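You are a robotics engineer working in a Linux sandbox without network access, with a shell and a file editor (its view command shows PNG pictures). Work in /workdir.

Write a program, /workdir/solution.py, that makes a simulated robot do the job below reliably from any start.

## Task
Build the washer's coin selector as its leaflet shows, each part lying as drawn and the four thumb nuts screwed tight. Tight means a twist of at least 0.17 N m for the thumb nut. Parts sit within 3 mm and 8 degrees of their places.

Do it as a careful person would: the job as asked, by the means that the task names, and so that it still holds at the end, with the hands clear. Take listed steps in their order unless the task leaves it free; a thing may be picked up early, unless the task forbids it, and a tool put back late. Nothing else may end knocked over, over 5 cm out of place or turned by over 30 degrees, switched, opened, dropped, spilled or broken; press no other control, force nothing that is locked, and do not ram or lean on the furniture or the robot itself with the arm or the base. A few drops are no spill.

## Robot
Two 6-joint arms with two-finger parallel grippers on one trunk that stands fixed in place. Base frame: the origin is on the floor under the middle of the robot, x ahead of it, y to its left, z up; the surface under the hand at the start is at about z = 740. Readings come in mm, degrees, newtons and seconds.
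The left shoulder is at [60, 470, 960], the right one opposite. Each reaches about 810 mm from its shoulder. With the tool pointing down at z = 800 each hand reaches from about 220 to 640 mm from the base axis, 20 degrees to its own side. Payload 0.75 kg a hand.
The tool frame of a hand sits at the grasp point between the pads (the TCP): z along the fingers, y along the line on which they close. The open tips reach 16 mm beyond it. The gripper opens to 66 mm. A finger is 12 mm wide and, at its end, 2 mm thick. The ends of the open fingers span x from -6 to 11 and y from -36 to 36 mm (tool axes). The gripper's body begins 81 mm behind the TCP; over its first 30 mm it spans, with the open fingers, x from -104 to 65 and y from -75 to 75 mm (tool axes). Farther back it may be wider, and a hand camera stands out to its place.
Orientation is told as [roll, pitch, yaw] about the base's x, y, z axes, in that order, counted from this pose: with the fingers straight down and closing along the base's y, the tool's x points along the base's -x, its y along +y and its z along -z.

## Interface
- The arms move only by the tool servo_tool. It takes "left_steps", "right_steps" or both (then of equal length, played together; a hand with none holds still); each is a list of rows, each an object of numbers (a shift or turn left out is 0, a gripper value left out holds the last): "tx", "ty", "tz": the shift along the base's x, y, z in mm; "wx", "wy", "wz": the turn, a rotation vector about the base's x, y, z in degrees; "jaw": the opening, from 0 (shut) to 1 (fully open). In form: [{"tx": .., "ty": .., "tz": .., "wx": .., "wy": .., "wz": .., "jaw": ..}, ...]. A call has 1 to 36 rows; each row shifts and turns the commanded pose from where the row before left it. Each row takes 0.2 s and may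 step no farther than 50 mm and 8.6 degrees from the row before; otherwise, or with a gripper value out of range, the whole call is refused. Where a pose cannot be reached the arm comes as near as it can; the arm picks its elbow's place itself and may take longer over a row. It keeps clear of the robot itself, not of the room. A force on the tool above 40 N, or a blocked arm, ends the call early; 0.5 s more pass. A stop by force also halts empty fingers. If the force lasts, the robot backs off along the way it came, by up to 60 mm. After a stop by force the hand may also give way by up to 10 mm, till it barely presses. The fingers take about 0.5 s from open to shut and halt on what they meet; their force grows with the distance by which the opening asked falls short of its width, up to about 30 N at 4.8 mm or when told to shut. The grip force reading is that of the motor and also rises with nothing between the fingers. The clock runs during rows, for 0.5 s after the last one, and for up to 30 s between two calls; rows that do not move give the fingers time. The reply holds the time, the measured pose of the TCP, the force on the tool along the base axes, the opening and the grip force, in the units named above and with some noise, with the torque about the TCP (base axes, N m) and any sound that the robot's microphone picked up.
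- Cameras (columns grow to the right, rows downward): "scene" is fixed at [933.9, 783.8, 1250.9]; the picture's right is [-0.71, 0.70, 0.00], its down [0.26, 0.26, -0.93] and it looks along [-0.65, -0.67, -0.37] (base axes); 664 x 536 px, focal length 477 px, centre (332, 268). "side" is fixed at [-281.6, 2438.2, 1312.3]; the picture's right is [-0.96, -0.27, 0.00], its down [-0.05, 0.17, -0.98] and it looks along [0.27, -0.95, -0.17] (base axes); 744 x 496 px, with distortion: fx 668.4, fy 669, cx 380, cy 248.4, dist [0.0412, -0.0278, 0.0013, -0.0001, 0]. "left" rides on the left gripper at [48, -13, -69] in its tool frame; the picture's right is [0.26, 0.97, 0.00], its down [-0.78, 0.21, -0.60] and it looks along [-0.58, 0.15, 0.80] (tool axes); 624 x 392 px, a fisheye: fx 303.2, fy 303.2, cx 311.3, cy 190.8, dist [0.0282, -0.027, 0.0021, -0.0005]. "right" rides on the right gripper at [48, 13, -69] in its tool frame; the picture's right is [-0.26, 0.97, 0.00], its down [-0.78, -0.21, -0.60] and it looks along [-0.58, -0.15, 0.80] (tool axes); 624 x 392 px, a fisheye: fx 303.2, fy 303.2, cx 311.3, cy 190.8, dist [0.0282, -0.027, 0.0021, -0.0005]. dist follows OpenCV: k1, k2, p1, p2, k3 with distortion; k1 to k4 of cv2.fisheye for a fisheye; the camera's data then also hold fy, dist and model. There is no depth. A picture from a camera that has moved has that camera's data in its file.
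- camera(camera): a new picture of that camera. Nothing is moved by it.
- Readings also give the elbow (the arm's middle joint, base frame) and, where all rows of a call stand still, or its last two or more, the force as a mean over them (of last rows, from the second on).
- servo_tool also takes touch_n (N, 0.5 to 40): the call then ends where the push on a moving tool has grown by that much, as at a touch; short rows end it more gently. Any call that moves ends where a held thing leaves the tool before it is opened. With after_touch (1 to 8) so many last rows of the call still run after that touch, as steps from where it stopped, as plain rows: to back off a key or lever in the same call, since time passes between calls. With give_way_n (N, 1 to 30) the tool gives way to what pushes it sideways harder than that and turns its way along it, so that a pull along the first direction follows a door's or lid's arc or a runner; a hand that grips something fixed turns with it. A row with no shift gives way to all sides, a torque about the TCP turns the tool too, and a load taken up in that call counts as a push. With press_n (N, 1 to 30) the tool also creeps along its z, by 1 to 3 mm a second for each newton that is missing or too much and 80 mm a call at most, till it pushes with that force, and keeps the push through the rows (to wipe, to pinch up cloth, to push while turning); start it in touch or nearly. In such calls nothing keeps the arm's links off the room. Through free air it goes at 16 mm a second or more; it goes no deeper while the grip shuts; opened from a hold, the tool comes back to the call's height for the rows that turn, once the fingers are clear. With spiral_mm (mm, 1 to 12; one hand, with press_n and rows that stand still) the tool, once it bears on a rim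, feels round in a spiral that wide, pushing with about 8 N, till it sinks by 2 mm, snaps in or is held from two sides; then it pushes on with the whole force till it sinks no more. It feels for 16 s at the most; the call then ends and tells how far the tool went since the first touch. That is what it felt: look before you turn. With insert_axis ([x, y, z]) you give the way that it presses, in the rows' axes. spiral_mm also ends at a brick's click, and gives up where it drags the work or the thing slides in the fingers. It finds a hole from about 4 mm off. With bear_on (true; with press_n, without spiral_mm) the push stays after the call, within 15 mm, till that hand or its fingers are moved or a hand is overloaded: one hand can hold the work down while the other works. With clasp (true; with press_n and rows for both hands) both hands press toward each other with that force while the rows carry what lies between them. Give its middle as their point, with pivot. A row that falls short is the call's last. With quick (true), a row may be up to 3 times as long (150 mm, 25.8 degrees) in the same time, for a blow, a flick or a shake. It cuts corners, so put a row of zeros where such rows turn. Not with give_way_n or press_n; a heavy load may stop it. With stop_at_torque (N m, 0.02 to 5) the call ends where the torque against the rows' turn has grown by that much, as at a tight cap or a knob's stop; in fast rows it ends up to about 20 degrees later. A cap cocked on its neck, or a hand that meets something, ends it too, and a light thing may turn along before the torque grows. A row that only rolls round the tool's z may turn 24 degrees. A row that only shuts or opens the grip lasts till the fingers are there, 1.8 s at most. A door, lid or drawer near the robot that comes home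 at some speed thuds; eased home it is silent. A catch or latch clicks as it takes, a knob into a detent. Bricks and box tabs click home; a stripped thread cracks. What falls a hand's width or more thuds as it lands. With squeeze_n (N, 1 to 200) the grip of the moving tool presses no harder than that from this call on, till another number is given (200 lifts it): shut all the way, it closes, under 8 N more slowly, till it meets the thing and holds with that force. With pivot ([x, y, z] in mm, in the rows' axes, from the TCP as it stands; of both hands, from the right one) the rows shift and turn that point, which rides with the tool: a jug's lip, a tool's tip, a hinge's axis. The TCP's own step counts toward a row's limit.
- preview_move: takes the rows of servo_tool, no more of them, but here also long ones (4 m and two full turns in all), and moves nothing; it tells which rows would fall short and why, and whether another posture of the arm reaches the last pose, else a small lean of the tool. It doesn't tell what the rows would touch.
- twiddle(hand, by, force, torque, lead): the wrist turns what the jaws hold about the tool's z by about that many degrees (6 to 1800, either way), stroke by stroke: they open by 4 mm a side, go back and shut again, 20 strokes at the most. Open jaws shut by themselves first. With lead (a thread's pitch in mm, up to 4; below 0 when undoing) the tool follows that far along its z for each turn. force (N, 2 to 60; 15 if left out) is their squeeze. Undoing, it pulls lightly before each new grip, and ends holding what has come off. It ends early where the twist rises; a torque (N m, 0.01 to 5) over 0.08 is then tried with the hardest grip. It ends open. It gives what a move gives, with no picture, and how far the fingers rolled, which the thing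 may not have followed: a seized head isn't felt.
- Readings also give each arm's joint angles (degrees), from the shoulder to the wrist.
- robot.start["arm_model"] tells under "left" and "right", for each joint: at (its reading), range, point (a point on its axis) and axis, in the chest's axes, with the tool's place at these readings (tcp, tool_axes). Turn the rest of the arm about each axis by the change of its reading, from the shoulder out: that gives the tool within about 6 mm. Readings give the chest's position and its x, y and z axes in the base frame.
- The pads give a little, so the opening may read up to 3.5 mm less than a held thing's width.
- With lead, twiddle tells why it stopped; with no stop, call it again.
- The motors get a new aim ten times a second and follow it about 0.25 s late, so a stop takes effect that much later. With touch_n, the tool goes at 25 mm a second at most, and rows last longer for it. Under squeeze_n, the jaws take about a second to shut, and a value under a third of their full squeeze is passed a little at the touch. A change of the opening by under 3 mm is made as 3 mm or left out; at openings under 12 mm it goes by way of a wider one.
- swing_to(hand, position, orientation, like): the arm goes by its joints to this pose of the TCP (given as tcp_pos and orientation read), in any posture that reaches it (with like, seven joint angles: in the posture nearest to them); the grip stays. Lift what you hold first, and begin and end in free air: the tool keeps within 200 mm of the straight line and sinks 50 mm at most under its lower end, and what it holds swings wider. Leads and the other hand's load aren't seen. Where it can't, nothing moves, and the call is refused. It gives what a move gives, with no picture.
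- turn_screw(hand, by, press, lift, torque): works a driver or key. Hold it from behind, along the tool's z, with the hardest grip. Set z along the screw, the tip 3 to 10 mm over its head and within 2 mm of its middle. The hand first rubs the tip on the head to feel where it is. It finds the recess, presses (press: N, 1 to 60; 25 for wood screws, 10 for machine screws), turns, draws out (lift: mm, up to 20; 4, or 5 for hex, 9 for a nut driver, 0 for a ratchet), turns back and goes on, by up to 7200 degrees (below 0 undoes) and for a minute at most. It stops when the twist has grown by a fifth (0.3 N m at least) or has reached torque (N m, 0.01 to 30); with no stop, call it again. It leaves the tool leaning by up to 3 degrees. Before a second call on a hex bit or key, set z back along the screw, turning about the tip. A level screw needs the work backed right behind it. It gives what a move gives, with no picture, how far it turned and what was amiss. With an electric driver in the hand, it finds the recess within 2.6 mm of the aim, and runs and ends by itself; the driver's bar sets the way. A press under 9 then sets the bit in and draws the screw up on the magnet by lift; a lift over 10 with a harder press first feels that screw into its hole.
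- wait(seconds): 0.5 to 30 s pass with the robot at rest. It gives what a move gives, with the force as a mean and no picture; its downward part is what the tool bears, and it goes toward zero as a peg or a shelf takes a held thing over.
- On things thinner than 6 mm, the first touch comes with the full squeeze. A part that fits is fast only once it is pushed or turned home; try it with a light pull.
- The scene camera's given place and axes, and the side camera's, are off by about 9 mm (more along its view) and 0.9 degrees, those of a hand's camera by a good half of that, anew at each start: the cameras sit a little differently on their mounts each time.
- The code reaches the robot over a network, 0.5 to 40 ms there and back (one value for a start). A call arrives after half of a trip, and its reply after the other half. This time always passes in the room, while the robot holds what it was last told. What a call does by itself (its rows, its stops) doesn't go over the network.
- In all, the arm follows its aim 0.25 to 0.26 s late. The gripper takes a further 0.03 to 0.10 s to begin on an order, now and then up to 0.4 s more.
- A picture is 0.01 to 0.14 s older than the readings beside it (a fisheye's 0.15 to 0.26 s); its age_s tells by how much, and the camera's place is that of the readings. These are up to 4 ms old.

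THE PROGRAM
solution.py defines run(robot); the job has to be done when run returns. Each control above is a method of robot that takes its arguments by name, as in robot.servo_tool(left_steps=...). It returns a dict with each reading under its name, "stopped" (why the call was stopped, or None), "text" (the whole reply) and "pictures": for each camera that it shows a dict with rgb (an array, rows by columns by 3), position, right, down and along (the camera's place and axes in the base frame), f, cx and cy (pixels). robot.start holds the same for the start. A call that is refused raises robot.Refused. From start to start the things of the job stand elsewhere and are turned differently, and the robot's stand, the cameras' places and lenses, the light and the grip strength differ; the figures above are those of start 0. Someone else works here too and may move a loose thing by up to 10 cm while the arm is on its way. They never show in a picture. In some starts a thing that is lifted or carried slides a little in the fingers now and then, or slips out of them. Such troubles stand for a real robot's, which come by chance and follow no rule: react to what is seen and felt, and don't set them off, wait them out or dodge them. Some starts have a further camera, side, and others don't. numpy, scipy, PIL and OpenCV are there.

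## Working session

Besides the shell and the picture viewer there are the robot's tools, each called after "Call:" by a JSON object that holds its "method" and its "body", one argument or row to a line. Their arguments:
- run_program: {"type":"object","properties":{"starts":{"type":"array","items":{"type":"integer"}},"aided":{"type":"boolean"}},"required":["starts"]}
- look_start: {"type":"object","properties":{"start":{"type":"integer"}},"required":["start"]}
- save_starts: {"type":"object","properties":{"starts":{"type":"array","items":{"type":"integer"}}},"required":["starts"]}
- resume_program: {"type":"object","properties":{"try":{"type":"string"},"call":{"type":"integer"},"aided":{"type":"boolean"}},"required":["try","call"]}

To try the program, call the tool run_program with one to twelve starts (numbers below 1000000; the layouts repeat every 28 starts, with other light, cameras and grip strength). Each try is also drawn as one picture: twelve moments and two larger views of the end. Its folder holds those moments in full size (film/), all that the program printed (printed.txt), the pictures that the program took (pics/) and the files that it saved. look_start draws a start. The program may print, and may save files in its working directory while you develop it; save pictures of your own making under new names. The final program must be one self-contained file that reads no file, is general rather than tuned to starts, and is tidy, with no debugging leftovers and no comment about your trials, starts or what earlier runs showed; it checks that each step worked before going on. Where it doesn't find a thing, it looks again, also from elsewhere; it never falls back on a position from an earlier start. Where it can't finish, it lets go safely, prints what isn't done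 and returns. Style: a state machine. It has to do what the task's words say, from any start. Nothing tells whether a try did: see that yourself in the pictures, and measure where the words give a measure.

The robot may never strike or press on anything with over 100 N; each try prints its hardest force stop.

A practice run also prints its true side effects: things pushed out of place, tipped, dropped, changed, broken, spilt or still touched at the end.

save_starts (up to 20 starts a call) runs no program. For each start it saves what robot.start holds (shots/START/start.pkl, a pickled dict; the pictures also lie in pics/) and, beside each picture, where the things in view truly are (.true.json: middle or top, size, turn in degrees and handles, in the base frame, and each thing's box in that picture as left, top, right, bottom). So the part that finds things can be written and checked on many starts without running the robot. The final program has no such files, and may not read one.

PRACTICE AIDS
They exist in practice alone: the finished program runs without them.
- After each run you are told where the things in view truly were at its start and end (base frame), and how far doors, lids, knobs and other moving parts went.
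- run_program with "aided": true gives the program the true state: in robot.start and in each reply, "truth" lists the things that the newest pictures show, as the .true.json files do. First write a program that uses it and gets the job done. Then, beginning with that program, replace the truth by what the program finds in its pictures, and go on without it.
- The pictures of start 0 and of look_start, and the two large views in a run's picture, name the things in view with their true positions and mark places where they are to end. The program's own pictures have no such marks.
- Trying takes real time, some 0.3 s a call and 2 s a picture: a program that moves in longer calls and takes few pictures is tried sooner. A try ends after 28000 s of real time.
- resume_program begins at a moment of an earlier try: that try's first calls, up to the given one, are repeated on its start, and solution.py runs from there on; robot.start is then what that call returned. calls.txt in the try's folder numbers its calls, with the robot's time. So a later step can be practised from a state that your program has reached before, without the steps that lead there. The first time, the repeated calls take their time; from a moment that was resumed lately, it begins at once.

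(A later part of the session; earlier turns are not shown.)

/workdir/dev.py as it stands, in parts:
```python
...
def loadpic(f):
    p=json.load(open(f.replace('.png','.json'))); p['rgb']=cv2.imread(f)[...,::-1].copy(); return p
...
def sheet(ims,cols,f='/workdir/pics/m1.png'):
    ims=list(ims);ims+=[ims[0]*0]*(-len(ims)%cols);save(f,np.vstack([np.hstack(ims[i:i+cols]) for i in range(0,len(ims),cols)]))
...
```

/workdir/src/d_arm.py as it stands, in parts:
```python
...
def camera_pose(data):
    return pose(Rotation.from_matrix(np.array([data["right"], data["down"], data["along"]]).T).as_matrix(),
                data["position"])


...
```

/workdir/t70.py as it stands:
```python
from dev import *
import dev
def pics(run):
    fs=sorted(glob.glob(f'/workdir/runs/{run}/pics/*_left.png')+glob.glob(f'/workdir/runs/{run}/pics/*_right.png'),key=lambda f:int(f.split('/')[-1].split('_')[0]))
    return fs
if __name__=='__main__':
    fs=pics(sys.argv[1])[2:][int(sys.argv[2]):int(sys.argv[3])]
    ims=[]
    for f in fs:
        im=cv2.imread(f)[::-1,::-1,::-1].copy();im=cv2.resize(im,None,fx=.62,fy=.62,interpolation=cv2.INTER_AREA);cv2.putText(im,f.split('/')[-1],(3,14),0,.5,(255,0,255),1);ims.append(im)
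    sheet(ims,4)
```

View /workdir/pics/m1.png

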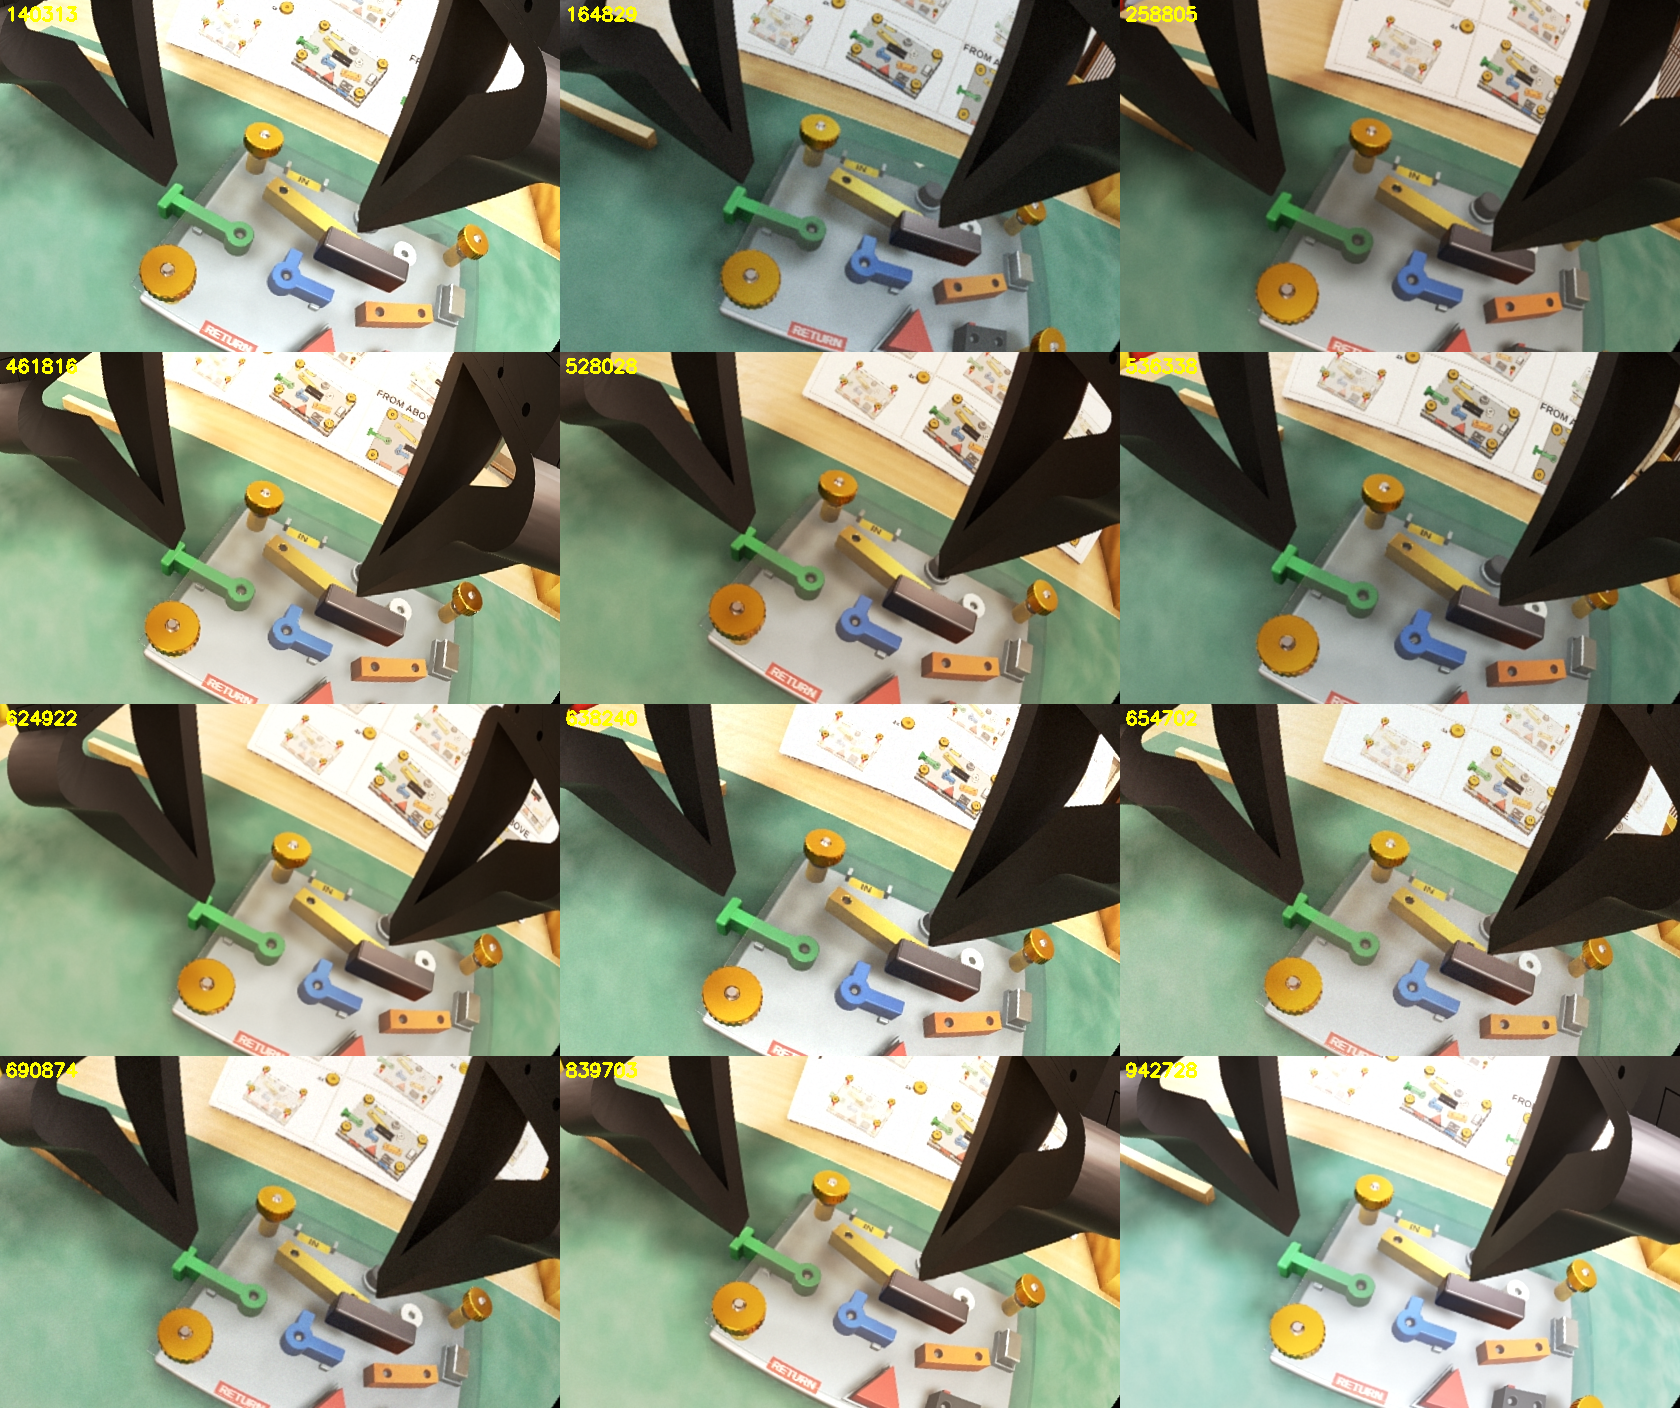

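```bash
cd /workdir && python3 - <<'E'
for n in (690874,839703):
    L=[l.split() for l in open(f'runs/041_start{n}/calls.txt')]
    s=''.join({'servo_tool':'v','swing_to':'w','camera':'c'}.get(l[3],'?') for l in L)
    print(n)
    for i in range(0,len(s),100): print(f'{i+1:5d} {float(L[i][1]):6.0f}s',s[i:i+100])
E
```

```text
690874
    1      1s wvwvcvcvcvcvcvcvcvcvcvcvcvcvcvcvcvcvcvcvcvcvcvcvcvcvcvcvcvcvcvcvcvcvcvcvcvwwcwcvvcvcwwcwwcwwcwcvcvvc
  101    182s vcvcvwwcwcvvcvvcwwcwwcwcvcvvcvcvvcvwwcwcvvcvvcwwcwwcwcvcvvcvcvvcvwwcwcwwcvvcvcwwcwwcwwcwwcwwcwcvcvvc
  201    342s vcvvcvwwcwcwwcvvcvcwwcwwcwwcwwcwwcwcvcvvcvcvvcvcvcvcvcvcvcvcvcvcvcvcvcvcvcvcvcvcvcvcvcvcvcvcvwwcwcww
  301    590s cvvcvwwcvvvvvcvcvwwcwcvvcvwwcvvvvcvwwcwcvvcvcwwcwwcwwcwwcwcvcvvcvcvvcvwwcwcvvcvcwwcwwcwwcwwcwwcwcvcv
  401    744s vcvcvcvwwcwcvvcvwwcvvvvvvcvwwcwwcwcvvcvcwwcwwcwwcwcvcvvcvcvvcvwwcwcvvcvwwcvvvvvcvwwcwcwwcvvcvcwwcwwc
  501    897s wwcwcvcvvcvcvcvwwcwcvvcvcwwcwwcwwcwcvcvvcvcvcvwwcwcvvcvcwwcwwcwwcwwcwwcwcvcvvcvcvcvwwcwwcwcvvcvcwwcw
  601   1036s wcwwcwwcwcvcvvcvcvcvwwcwcvvcvvwwcvvvvvvcvwwcwcvvcvcwwcwwcwwcwwcwcvcvwwcwwcwcvcvwwcwwcwwcwwcwwcwcvcvw
  701   1179s wcwwcwwcwwcwwcwcvcvwwcwwcwwcwwcwwcwcvcvvcvcvvcvcvvcvcvvcvwwcwcvvcvcwwcwwcwwcwwcwwcwcvcvvcvcvcvwwcwwc
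  801   1317s wcvvcvvcwwcwwcwcvcvvcvcvwwcwwcvvvvvwwcvvvvvwwcvvvvvwwcvvvvvwwcvvvvvwwcvvvvvwwcvvvvvwwcvvvwvwwcvvvvvv
  901   1544s vvvvvvvvvvvvvwwcvvvvvvvvvvvvvvvvvvvvcvwwcwcvvcvcwwcwwcwwcwcvcvvcvcvwwcvvvvwwcvvvvwwcvvvvwwcvvvvwwcvv
 1001   1689s vvwwcvvvvwwcvvvvwwcvvvvwwcvvvvwwcvvvvwwcvvvvwwcvvvvwwcvvvvwwcvvvvwwcwwcvvvwvwwcvvvvvvvvvvvvvvvvvvvww
 1101   1868s cvvvvvvvvvvvvvvvvvvvvcvwwcwcvvcvcwwcwwcwwcwwcwcvcvcvvcvcvvvwwcwwcvvvvvwwcvvvvvwwcvvvvvwwcvvvvvwwcvvv
 1201   2067s vvwwcvvvvvwwcvvvvvwwcvvvwvwwcvvvvvvvvvvvvvvvvvvvwwcvvvvvvvvvvvvvvvvvvvvcvwwcwcwwcvvcvcwwcwwcwwcwwcww
 1301   2209s cwcvcvcvvcvcvwwcvvvvwwcvvvvwwcwwcwwcwwcvvvvwwcvvvvwwcvvvvwwcvvvvwwcvvvvwwcwwcwwcwwcvvvvwwcvvvvwwcvvv
 1401   2388s vwwcvvvvwwcvvvvwwcvvvvwwcvvvvwwcvvvvwwcvvvvwwcwwcvvvvwwcvvvvwwcvvvvwwcvvvwvwwcvvvvvvvvvvvvvvvvvvvwwc
 1501   2556s vvvvvvvvvvvvvvvvvvvvvcvcvvcvcvv
839703
    1      1s wvwvcvcvcvcvcvcvcvcvcvcvcvcvcvcvcvcvcvcvcvcvcvcvcvcvcvcvcvcvcvcvcvcvcvcvcvcvcvcvcvcvcvcvcvcvcvcvvcvc
  101    184s vcvcvcvcvcvcvcvcvwwcwcvvcvcwwcwwcwwcwcvcvcvvcvcvcvwwcwwcwcvvcvvcwwcwwcwwcwwcwwcwcvcvwwcwwcwwcwcvcvvc
  201    314s vcvcvwwcwcwwcvvcvvwwcvvvvvcvwwcwwcwcvvcvcwwcwwcwwcwcvcvvcvcvvcvwwcwwcwcvvcvcwwcwwcwwcwwcwcvcvvcvcvvc
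  301    463s vcvcvcvcvcvcvcvcvcvcvcvvcvcvcvcvcvcvcvcvcvvcvwwcwcvvcvvcwwcwwcwwcwwcwwcwcvcvvcvcvcvwwcwcwwcvvcvvcwwc
  401    623s wwcwwcwwcwwcwcvcvvcvcvcvwwcwcvvcvcwwcwwcwwcwwcwwcwcvcvvcvcvcvwwcwwcwcvvcvwwcvvvvvcvvcvcvcvvcvwwcwcvv
  501    768s cvcwwcwwcwwcwwcwwcwcvcvvcvcvvcvwwcwcvvcvvvwwcvvvvvcvwwcwwcwcvvcvcwwcwwcwwcwwcwcvcvvcvcvcvwwcwcvvcvcw
  601    921s wcwwcwwcwwcwcvcvvcvcvcvwwcwwcwcvvcvcwwcwwcwcvcvvcvcvcvwwcwcvvcvcvcwwcwwcwwcwwcwwcwcvcvvcvcvvcvwwcwwc
  701   1063s wcvvcvcwwcwwcwwcwwcwwcwcvcvcwwcwwcwwcwwcwwcwcvwvvwvvvvcvcvcvcvcvcvcvcvcvcvcvcvvcvcvcvcvcvcvcvcvcvcvc
  801   1212s vcvwwcwcvvcvwwcvvvvvcvwwcwcvvcvwwcvvvvcvwwcwcvvcvcwwcwwcwwcwcvcvvcvcvvcvcvvcvcvvcvwwcwwcwcvvcvcwwcww
  901   1373s cwcvcvvcvcvcvwwcwwcwcvvcvcwwcwwcwwcwwcwcvcvcvvcvcvwwcwwcvvvvvwwcvvvvvwwcvvvvvwwcwwcvvvvvwwcvvvvvwwcv
 1001   1570s vvvvwwcvvvvvwwcvvvwvwwcvvvvvvvvvvvvvvvvvvvwwcvvvvvvvvvvvvvvvvvvvvcvwwcwcvvcvcwwcwwcwcvcvvcvcvwwcvvvv
 1101   1727s vwwcvvvvvwwcvvvvvwwcwwcwwcvvvvvwwcvvvvvwwcvvvvvwwcwwcvvvvvwwcvvvwvwwcvvvvvvvvvvvvvvvvvvvwwcwwcvvvvvv
 1201   1924s vvvvvvvvvvvvvvcvwwcwwcwcvvcvcwwcwwcwwcwwcwwcwcvcvvcvcvvvwwcvvvvvwwcwwcwwcvvvvvwwcvvvvvwwcvvvvvwwcvvv
 1301   2121s vvwwcvvvvvwwcvvvvvwwcvvvwvwwcvvvvvvvvvvvvvvvvvvvwwcwwcwwcvvvvvvvvvvvvvvvvvvvvvcvwwcwcvvcvcwwcwwcwwcw
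 1401   2272s wcwcvcvvcvcvvwwcwwcvvvvwwcwwcvvvvwwcwwcwwcwwcvvvvwwcvvvvwwcvvvvwwcvvvvwwcvvvvwwcvvvvwwcvvvvwwcvvvvww
 1501   2443s cwwcvvvvwwcvvvvwwcvvvvwwcwwcwwcvvvvwwcvvvvwwcvvvvwwcvvvvwwcvvvvwwcvvvvwwcvvvvwwcvvvvwwcvvvvwwcvvvwvw
 1601   2616s wcvvvvvvvvvvvvvvvvvvvwwcvvvvvvvvvvvvvvvvvvvvvcvcvvcvcvv
```

```bash
cd /workdir && cat > t82.py <<'E'
from t70 import *
run,a,b=sys.argv[1],int(sys.argv[2]),int(sys.argv[3]);ims=[]
for f in pics(run):
    if a<=int(f.split('/')[-1].split('_')[0])<=b:
        im=cv2.imread(f)[::-1,::-1,::-1].copy()
        im=cv2.resize(im,None,fx=.62,fy=.62,interpolation=cv2.INTER_AREA) if not sys.argv[4:] else np.ascontiguousarray(im[60:303,120:507])
        cv2.putText(im,f.split('/')[-1],(3,14),0,.5,(255,0,255),1);ims.append(im)
sheet(ims,4)
E
python3 t82.py 041_start839703 700 762; sed -n 742,760p runs/041_start839703/calls.txt
```

```text
742 1109.1 s swing_to
743 1109.6 s camera
744 1110.6 s swing_to
745 1111.1 s camera
746 1117.2 s servo_tool
747 1117.9 s swing_to
748 1119.4 s servo_tool
749 1120.6 s servo_tool
750 1121.3 s swing_to
751 1122.2 s servo_tool
752 1123.7 s servo_tool
753 1131.5 s servo_tool
754 1132.6 s servo_tool
755 1133.1 s camera
756 1135.6 s servo_tool
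757 1136.1 s camera
758 1138.7 s servo_tool
759 1139.2 s camera
760 1143.3 s servo_tool
```

View /workdir/pics/m1.png

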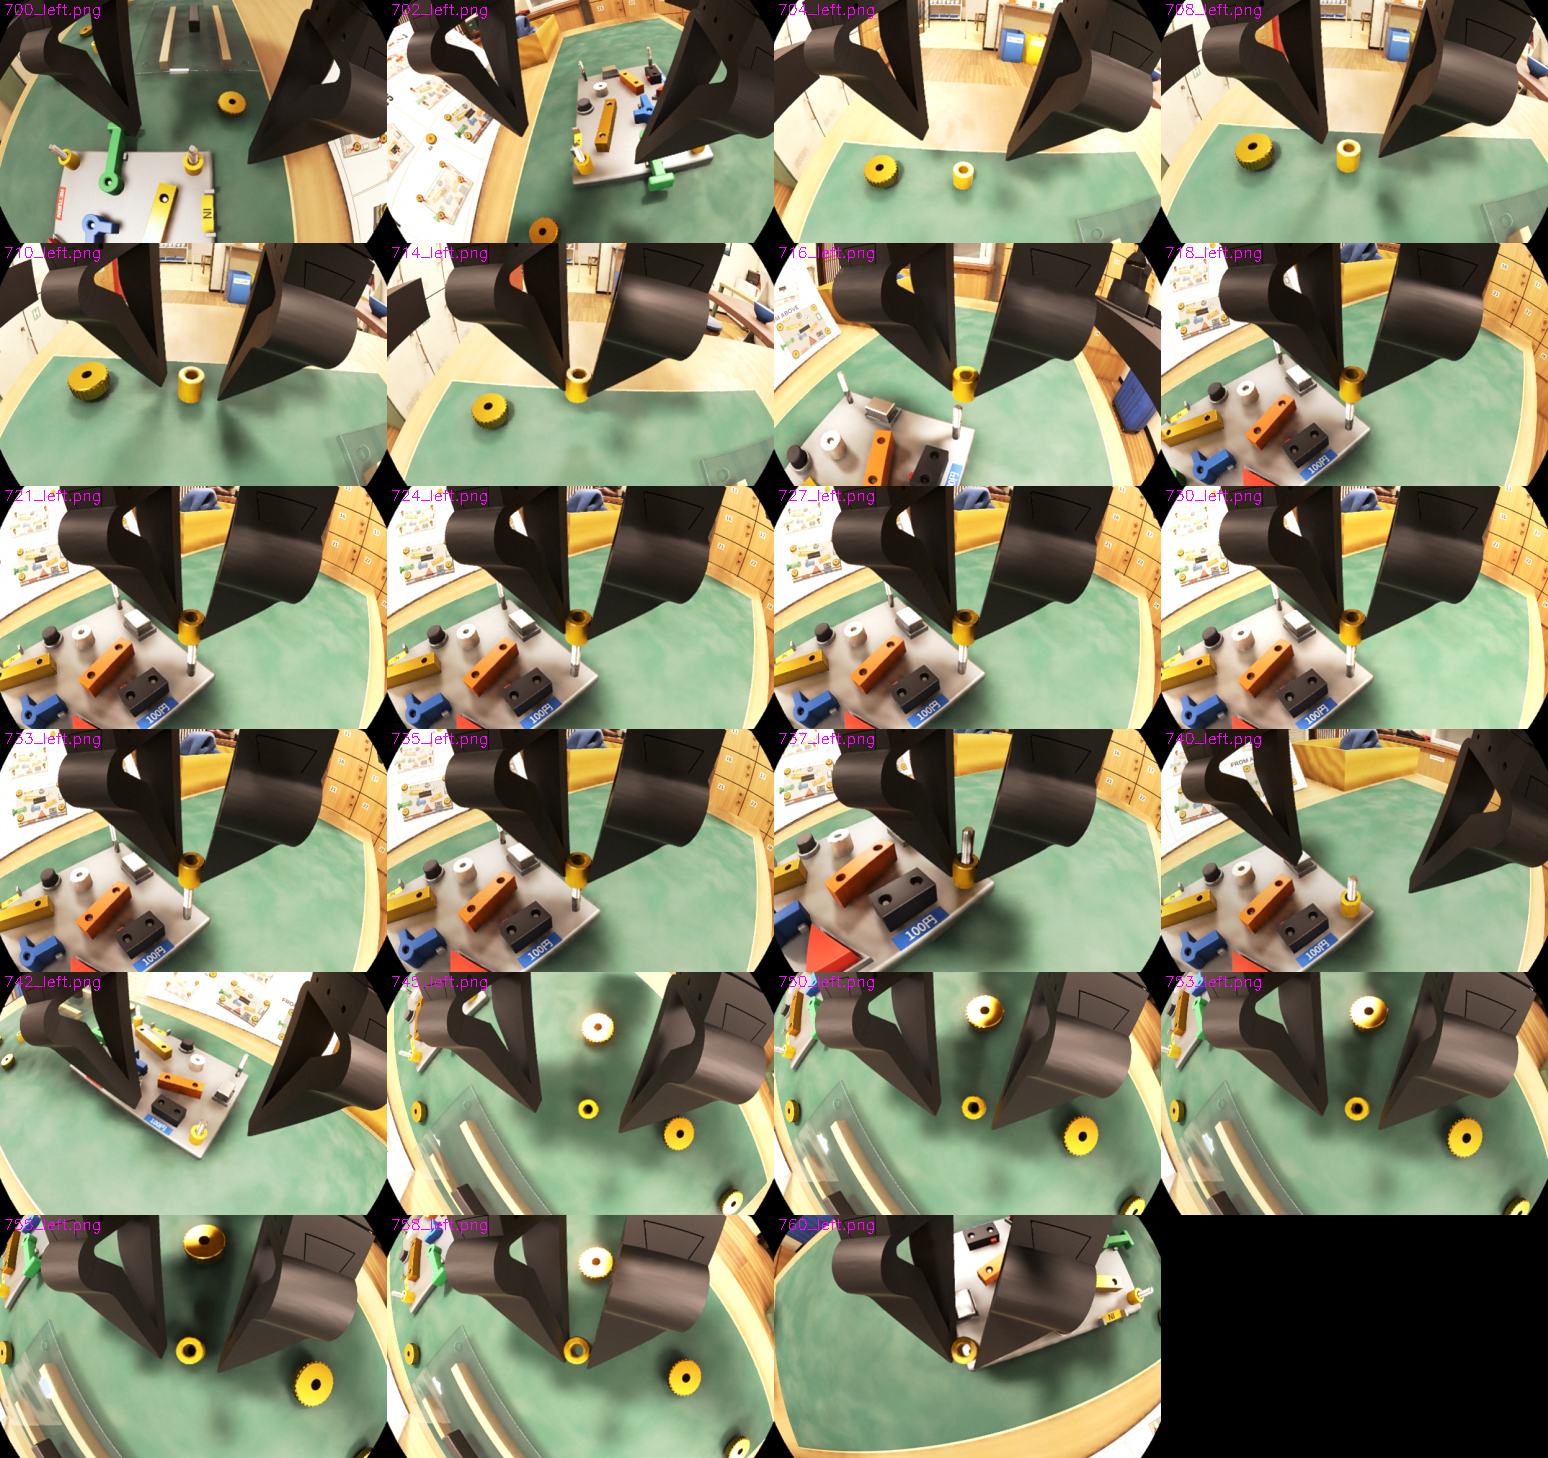

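```bash
cd /workdir && cat > t82.py <<'E'
from t70 import *
run,a,b=sys.argv[1],int(sys.argv[2]),int(sys.argv[3]);ims=[]
cams=[int(l.split()[0]) for l in open(f'runs/{run}/calls.txt') if 'camera' in l];fs=pics(run)[2:];print(len(cams),len(fs))
for n,f in zip(cams,fs):
    if a<=n<=b:
        im=cv2.imread(f)[::-1,::-1,::-1].copy()
        im=cv2.resize(im,None,fx=.62,fy=.62,interpolation=cv2.INTER_AREA) if not sys.argv[4:] else np.ascontiguousarray(im[100:343,120:507])
        cv2.putText(im,f'{n} '+f.split('/')[-1],(3,14),0,.5,(255,0,255),1);ims.append(im);print(n,np.round(loadpic(f)['position'],1))
sheet(ims,4)
E
python3 t82.py 041_start839703 706 761 z
```

```text
480 480
707 [530.5 -23.8 913.4]
710 [533.5 -25.3 903.2]
713 [533.9 -23.4 906.9]
716 [533.5 -24.4 910.3]
719 [531.1 -26.4 909.5]
722 [531.9 -26.5 908.7]
724 [533.  -25.7 900.2]
726 [538.1 -27.2 887.8]
728 [532.2 -26.2 917.4]
731 [533.6 -24.5 908.7]
734 [532.6 -24.5 905. ]
737 [533.1 -25.2 911.7]
740 [532.8 -25.8 908.8]
743 [533.2 -25.9 912.3]
745 [533.  -24.2 895.6]
755 [321.2 553.2 995.5]
757 [461.3 549.5 994.8]
759 [560.3 543.6 991.5]
761 [333.3 385.2 995.9]
```

View /workdir/pics/m1.png

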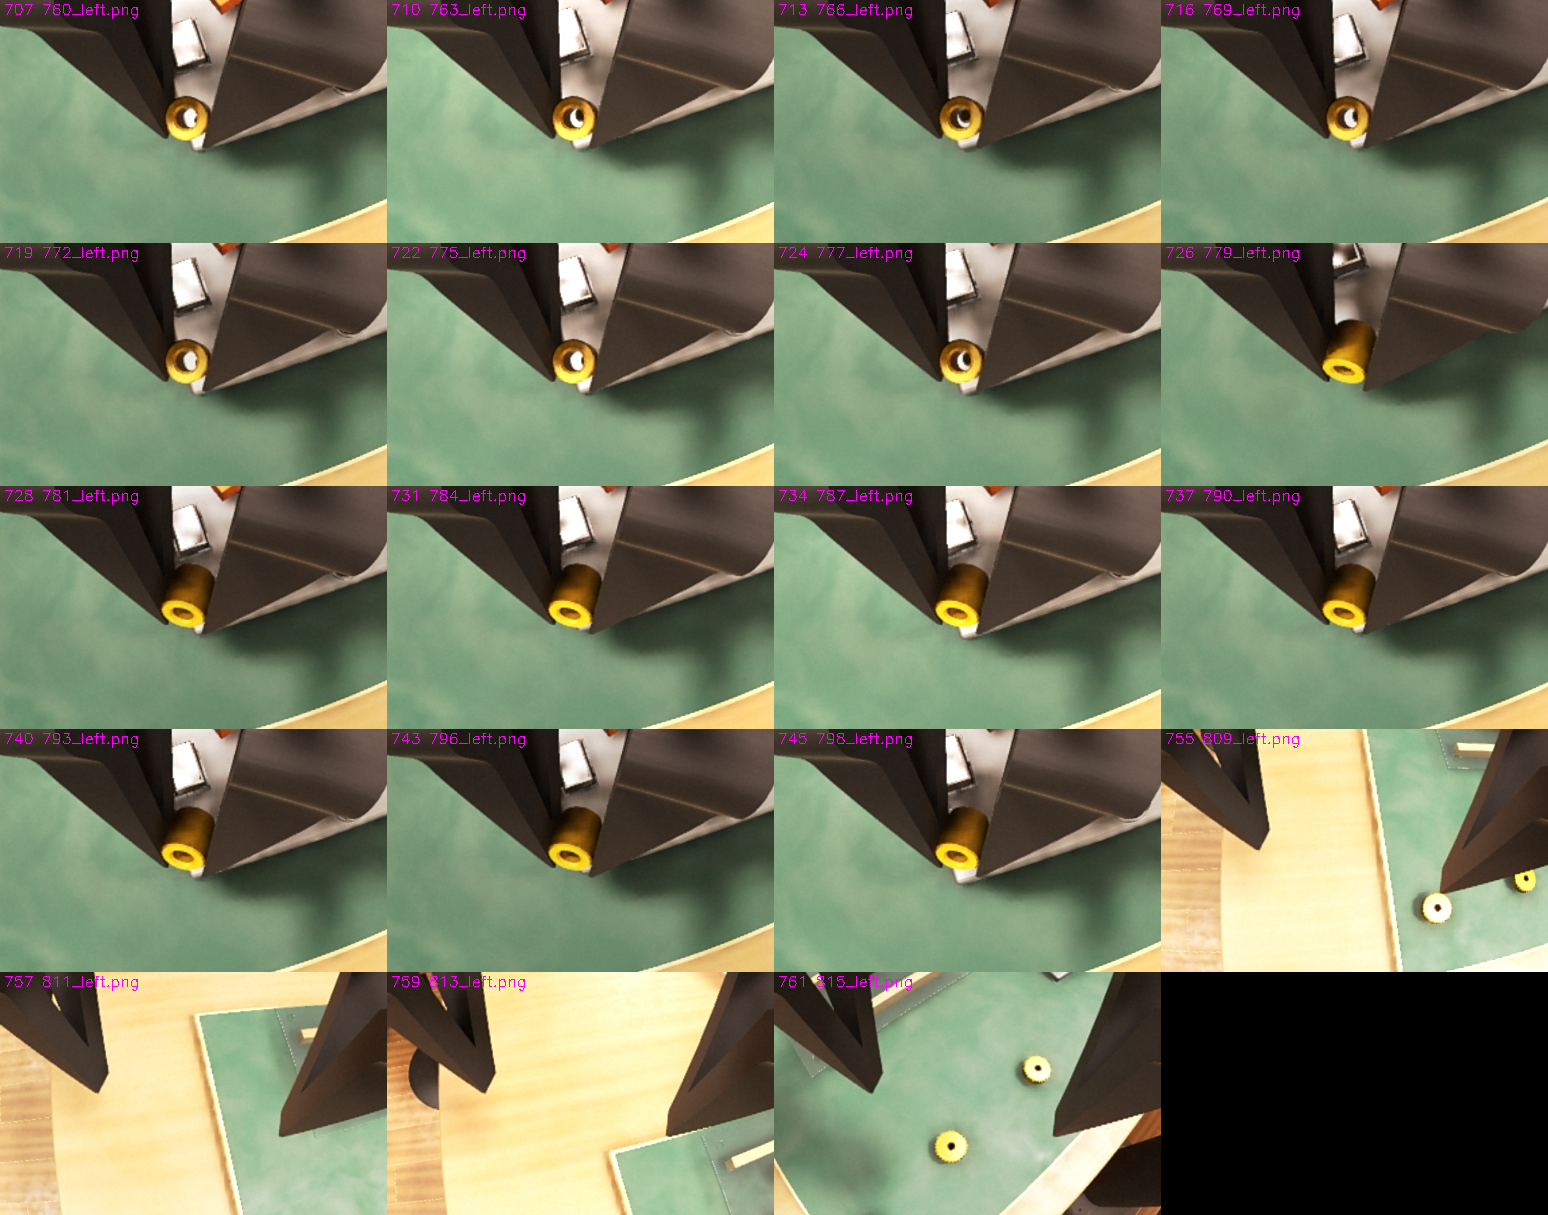

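```bash
cd /workdir && python3 - <<'E'
for n in (624922,536338,654702):
    L=[l.split() for l in open(f'runs/041_start{n}/calls.txt')]
    s=''.join({'servo_tool':'v','swing_to':'w','camera':'c'}.get(l[3],'?') for l in L)
    print(n)
    for i in range(0,len(s),100): print(f'{i+1:5d} {float(L[i][1]):6.0f}s',s[i:i+100])
E
python3 t82.py 041_start690874 640 745 z
```

```text
624922
    1      1s wvwvcvcvcvcvcvcvcvcvcvcvcvcvcvcvcvcvcvcvcvcvcvcvcvcvcvcvcvcvcvcvcvcvcvcvcvwwcwcvvcvcwwcwwcwwcwwcwwcw
  101    171s cvcvvcvcvcvwwcwcvvcvvvcwwcwwcwcvcvvcvcvcvwwcwcwwcvvcvwvvcvcvcvcvwwcwcwwcvvcvwwcvvvvvcvwwcwwcwcvvcvcw
  201    339s wcwwcwwcwwcwwcwcvcvwwcwwcwwcwwcwwcwcvcvcvvcvcvvvcvwwcwcvvcvcwwcwwcwwcwwcwwcwcvcvwwcwwcwwcwwcvwwcvvvv
  301    465s vcvcvcvcvcvcvcvcvcvcvcvcvcvwwcwcvvcvvcwwcwwcwwcwwcwwcwcvcvvcvcvvcvwwcwcwwcvvcvwwcvvvvvcvwwcwcvvcvcww
  401    628s cwwcwwcwwcwwcwcvcvcvvcvcvcvwwcwwcwcvvcvcwwcwwcwwcwwcwcvcvvcvcvcvwwcwwcwcvvcvcwwcwwcwwcwwcwcvcvvcvcvv
  501    762s vcvwwcwcvvcvvwwcvvvvvcvwwcwcwwcvvcvcwwcwwcwwcwwcwwcwcvcvvcvcvvcvwwcwcvvcvwwcvvvvvcvwwcwcvvcvcwwcwwcw
  601    904s wcwwcwcvcvvcvcvcvwwcwcvvcvcwwcwwcwcvcvvcvcvcvwwcwcwwcvvcvcwwcwwcwcvcvcvvcvcvvcvwwcwcvvcvcwwcwwcwwcwc
  701   1050s vcvvcvcvcvwwcwcvvcvcwwcwwcwwcwwcwwcwcvcvwwcwwcwcvcvwwcwwcwwcwcvcvvcvcvvcvcvvcvcvvcvwwcwcwwcvvcvcwwcw
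  801   1190s wcwwcwwcwwcwcvcvvcvcvcvwwcwwcwcvvcvcwwcwwcwwcwwcwcvcvvcvcvwwcwwcvvvvvwwcvvvvvwwcvvvvvwwcvvvvvwwcvvvv
  901   1386s vwwcvvvvvwwcwwcvvvvvwwcvvvwvwwcvvvvvvvvvvvvvvvvvvvwwcwwcvvvvvvvvvvvvvvvvvvvvcvwwcwcvvcvcwwcwwcwwcwwc
 1001   1526s wwcwcvcvwwcwcvcvcvvcvcvwwcwwcvvvvwwcvvvvwwcwwcvvvvwwcvvvvwwcvvvvwwcwwcvvvvwwcvvvvwwcvvvvwwcvvvvwwcvv
 1101   1706s vvwwcvvvvwwcwwcvvvvwwcvvvvwwcvvvvwwcvvvvwwcwwcvvvvwwcvvcvcvwwcwwcvvvvwwcvvvwvwwcvvvvvvvvvvvvvvvvvvvw
 1201   1868s wcvvvvvvvvvvvvvvvvvvvvcvwwcwcvvcvcwwcwwcwcvcvvcvcvvwwcvvvvwwcvvvvwwcwwcvvvvwwcvvvvwwcvvvvwwcvvvvwwcv
 1301   2043s vvvwwcvvvvwwcvvvvwwcvvvvwwcvvvvwwcvvvvwwcvvvvwwcvvvvwwcvvvvwwcvvvvwwcvvwvvvwwcwwcvvvvvvvvvvvvvvvvvvv
 1401   2240s wwcvvvvvvvvvvvvvvvvvvvvvcvwwcwcvvcvvcwwcwwcwwcwwcwwcwcvcvvcvvcvvwwcwwcwwcvvvvwwcvvvvwwcvvvvwwcvvvvww
 1501   2384s cwwcwwcvvvvwwcvvvvwwcwwcvvvvwwcvvvvwwcvvvvwwcvvvvwwcwwcvvvvwwcvvvvwwcvvvvwwcvvvvwwcwwcwwcwwcvvvvwwcw
 1601   2526s wcvvvvwwcwwcwwcvvvvwwcvvvvwwcwwcwwcvvvvwwcvvvvwwcwwcvvvvwwcvvvvwwcwwcvvvvwwcvvvvwwcvvvvwwcvvvvwwcwwc
 1701   2670s vvvvwwcvvvvwwcvvvvwwcvvvvwwcvvvvwwcvvvvwwcwwcvvvvwwcvvvvwwcwwcvvvvwwcvvvvwwcvvvvwwcwwcvvvvwwcvvvwvww
 1801   2818s cvvvvvvvvvvvvvvvvvvvwwcvvvvvvvvvvvvvvvvvvvvvcvcvvcvcvv
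536338
    1      1s wvwvcvcvcvcvcvcvcvcvcvcvcvcvcvcvcvcvcvcvcvcvcvcvcvcvcvcvcvcvcvcvcvcvcvcvcvwwcwcvvcvcwwcwwcwwcwwcwcvc
  101    168s vvcvcvcvwwcwcvvcvvcwwcwwcwwcwwcwwcwcvcvvcvcvcvwwcwcvvcvwwcvvvvvvcvwwcwcvvcvvcwwcwwcwwcwwcwcvcvvcvcvv
  201    319s cvwwcwcwwcvvcvvcwwcwwcwwcwwcwwcwcvcvvcvcvcvwwcwcvvcvwwcvvvvvcvwwcwcvvcvcwwcvvcwwcwwcwwcwwcwcvcvvcvcv
  301    468s cvwwcwcvvcvcwwcwwcwwcwcvcvvcvcvvcvwwcwcvvcvcwwcwwcwwcwwcwcvcvwwcwwcwwcwcvcvcvvcvcvcvwwcwcvvcvwwcvvvv
  401    603s vcvwwcwcvvcvcwwcwwcwwcwwcwcvcvcvvcvcvvcvwwcwcvvcvwwcvvvvvcvwwcwcvvcvcwwcwwcwwcwcvcvvcvcvcvwwcwcvvcvc
  501    736s wwcwwcwwcwcvcvvcvcvcvwwcwwcwcvvcvcwwcwcvcvvcvcvcvwwcwcvvcvvcwwcwwcwwcwwcwwcwcvcvvcvcvcvwwcwcvvcvcwwc
  601    877s wwcwwcwwcwcvcvvcvcvcvcvvcvcvvcvwwcwcvvcvcwwcwwcwwcwcvcvvcvcvcvwwcwcvvcvcwwcwwcwcvcvvcvcvwwcwwcvvvvvw
  701   1037s wcvvvvvwwcvvvvvwwcvvvvvwwcvvvvvwwcvvvvvwwcwwcvvvvvwwcvvvwvwwcwwcvvvvvvvvvvvvvvvvvvvwwcvvvvvvvvvvvvvv
  801   1241s vvvvvvvcvwwcwcwwcvvcvwvvcvcvcvcvwwcwcvvcvcwwcwwcwcvcvvcvcvwwcvvvvvwwcvvvvvwwcvvvvvwwcvvvvvwwcvvvvvww
  901   1440s cvvvvvwwcvvvvvwwcvvvwvwwcvvvvvvvvvvvvvvvvvvvwwcvvvvvvvvvvvvvvvvvvvvvcvwwcwcvvcvcwwcwwcwwcwwcwwcwcvcv
 1001   1589s vcvcvwwcvvvvvwwcvvvvvwwcwwcvvvvvwwcvvvvvwwcwwcwwcvvvvvwwcvvvvvwwcvvcvcvwwcwwcvvvvvwwcvvvwvwwcwwcwwcv
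 1101   1819s vvvvvvvvvvvvvvvvvvwwcvvvvvvvvvvvvvvvvvvvvvcvwwcwcvvcvcwwcwwcwcvcvcvvcvcvwwcwwcvvvvwwcvvvvwwcvvvvwwcw
 1201   1955s wcwwcvvvvwwcvvvvwwcvvvvwwcvvvvwwcvvvvwwcvvvvwwcvvvvwwcvvvvwwcvvvvwwcwwcwwcvvvvwwcwwcvvvvwwcvvvvwwcvv
 1301   2151s vvwwcvvvvwwcvvvvwwcwwcwwcvvvvwwcwwcvvvwvwwcwwcvvvvvvvvvvvvvvvvvvvwwcvvvvvvvvvvvvvvvvvvvvvcvcvvcvcvv
654702
    1      1s wvwvcvcvcvcvcvcvcvcvcvcvcvcvcvcvcvcvcvcvcvcvcvcvcvcvcvcvcvcvcvcvcvcvcvcvcvcvvcvwwcwwcwcvvcvvwwcvvvvv
  101    197s cvwwcwcvvcvcwwcwwcwcvcvvcvcvcvwwcwcvvcvvvcwwcwwcwwcwwcwwcwcvcvvcvcvcvwwcwcvvcvcwwcwwcwwcwcvcvvcvvcvc
  201    345s vwwcwcvvcvcwwcwwcwwcwwcwwcwcvcvvcvcvcvwwcwcvvcvwwcvvvvcvwwcwwcwcvvcvvwwcvvvvcvwwcwcwwcvvcvwwcvvvvcvw
  301    494s wcwcvvcvwwcvvvvcvwwcwwcwcvvcvwwcvvvvcvwwcwwcwcvvcvcwwcwwcwwcwwcwcvcvwwcwcvcvwwcwwcwwcwwcwcvcwvwwcwwc
  401    635s wcvcvwwcwwcwwcwwcwcvcvwwcwwcwwcwwcwcvcwvwwcwwcwcvcvwwcwcvcvvwwcvvvvcvwwcwcwwcvvcvwwcvvvvcvwwcwcvvcvw
  501    774s wcvvvvcvwwcwcvvcvcvcwwcwwcwwcwcvcvwwcwwcwcvcwvwwcwwcwcvcvwwcwwcwwcwwcwwcwcvcvwwcwwcwwcwcvcwvwwcwwcww
  601    908s cwwcwwcwvvwwcvvvvcvwwcwcvvcvcwwcwwcwwcwcvcvwwcwwcwwcwwcwwcwcvcvwwcwwcwcvcwvwwcwcvcvwwcwwcwwcwwcwwcwc
  701   1038s vcvcvvcvcvcvwwcwcvvcvcwwcwwcwwcwcvcvvcvcvcvwwcwcvvcvvcwwcwwcwwcwwcwwcwcvcvvcvcvcvwwcwcvvcvwwcvvvvvcv
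  801   1186s wwcwcvvcvcwwcwwcwwcwwcwwcwcvcvvcvcvvcvwwcwcwwcvvcvwwcvvvvvcvwwcwcvvcvcwwcwwcwwcwwcwwcwcvcvvcvcvcvwwc
  901   1317s wcvvcvcwwcwwcwcvcvvcvcvcvwwcwcwwcvvcvcwwcwwcwwcwwcwwcwcvcvvcvcvcvwwcwwcwcvvcvvwwcvvvvvcvwwcwcvvcvcww
 1001   1468s cwwcwwcwcvcvvcvcvvcvwwcwcwwcvvcvcwwcwwcwwcwwcwcvcvvcvcvvcvcvvcvcvvcvwwcwwcwcvvcvcwwcwwcwwcwwcwwcwcvc
 1101   1617s vvcvcvcvwwcwcvvcvcwwcwwcwwcwcvcvvcvcvwwcwwcwwcvvvvvwwcwwcvvvvvwwcvvvvvwwcvvvvvwwcvvvvvwwcwwcvvvvvwwc
 1201   1827s vvvvvwwcvvvwvwwcvvvvvvvvvvvvvvvvvvvwwcvvvvvvvvvvvvvvvvvvvvvvcvwwcwcvvcvcwwcwwcwcvcvvcvcvwwcvvvvvwwcw
 1301   1984s wcvvvvvwwcvvvvvwwcvvvvvwwcvvvvvwwcwwcwwcwwcvvvvvwwcvvvvvwwcwwcvvvwvwwcvvvvvvvvvvvvvvvvvvvwwcvvvvvvvv
 1401   2176s vvvvvvvvvvvvvcvwwcwwcwcvvcvvcwwcwwcwwcwwcwwcwcvcvvcvcvwwcwwcwwcwwcvvvvwwcvvvvwwcvvvvwwcvvvvwwcvvvvww
 1501   2330s cwwcwwcvvvvwwcvvvvwwcwwcvvvvwwcvvvvwwcwwcvvvvwwcvvvvwwcwwcwwcvvvvwwcvvvvwwcvvvvwwcwwcvvvvwwcvvvvwwcv
 1601   2498s vvvwwcvvvvwwcvvvvwwcwwcvvvvwwcvvvvwwcvvvvwwcwwcvvvvwwcwwcvvvwvwwcvvvvvvvvvvvvvvvvvvvwwcwwcwwcvvvvvvv
 1701   2632s vvvvvvvvvvvvvvvcvwwcwcvvcvcwwcwcvcvvcvcvwwcwwcvvvvwwcwwcwwcvvcvcvwwcvvvvwwcvvvvwwcwwcvvvvwwcvvvvwwcv
 1801   2784s vvvwwcwwcvvvvwwcvvvvwwcwwcvvvvwwcvvvvwwcwwcvvvvwwcvvvvwwcvvvvwwcvvvvwwcvvvvwwcvvvvwwcvvvvwwcvvvvwwcv
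 1901   2961s vvvwwcvvvvwwcvvvvwwcwwcwwcvvvvwwcwwcvvvwvwwcvvvvvvvvvvvvvvvvvvvwwcvvcvcvwwcwwcvvvwvwwcvvvvvvvvvvvvvv
 2001   3086s vvvvvwwcvvvvvvvvvvvvvvvvvvvvvcvcvvcvcvv
424 424
640 [400.5 -65.2 862.5]
644 [401.7 -65.7 835.8]
646 [401.9 -65.6 821.2]
649 [401.4 -63.9 849.1]
651 [476.8 -67.  878. ]
654 [476.  -68.4 862.9]
657 [477.3 -67.3 867. ]
660 [476.2 -66.7 868.1]
663 [476.5 -67.1 867.6]
665 [476.4 -67.  863.5]
667 [476.6 -66.3 863.3]
671 [475.3 -65.9 868.2]
674 [476.4 -66.8 866.8]
676 [476.1 -66.8 862.4]
678 [477.1 -65.7 861.7]
682 [477.3 -66.6 868. ]
685 [474.2 -69.1 862.1]
688 [473.1 -68.9 858.3]
691 [474.6 -67.9 862.1]
694 [474.3 -68.3 862. ]
696 [475.  -67.2 857.7]
698 [475.8 -67.  857.6]
702 [475.4 -68.6 861.5]
705 [475.6 -68.5 861.5]
708 [473.9 -68.1 859.9]
711 [474.2 -67.2 863.8]
714 [476.4 -68.9 861.9]
716 [477.2 -68.3 857.3]
718 [477.2 -67.4 857.1]
722 [473.8 -69.  860.9]
725 [473.4 -69.2 860.7]
728 [474.4 -69.5 864.8]
731 [472.8 -70.8 860.1]
734 [472.3 -71.5 861.1]
736 [471.8 -70.9 850.4]
738 [472.  -70.5 822. ]
741 [471.1 -71.6 854.7]
743 [461.8 -14.1 908.2]
```

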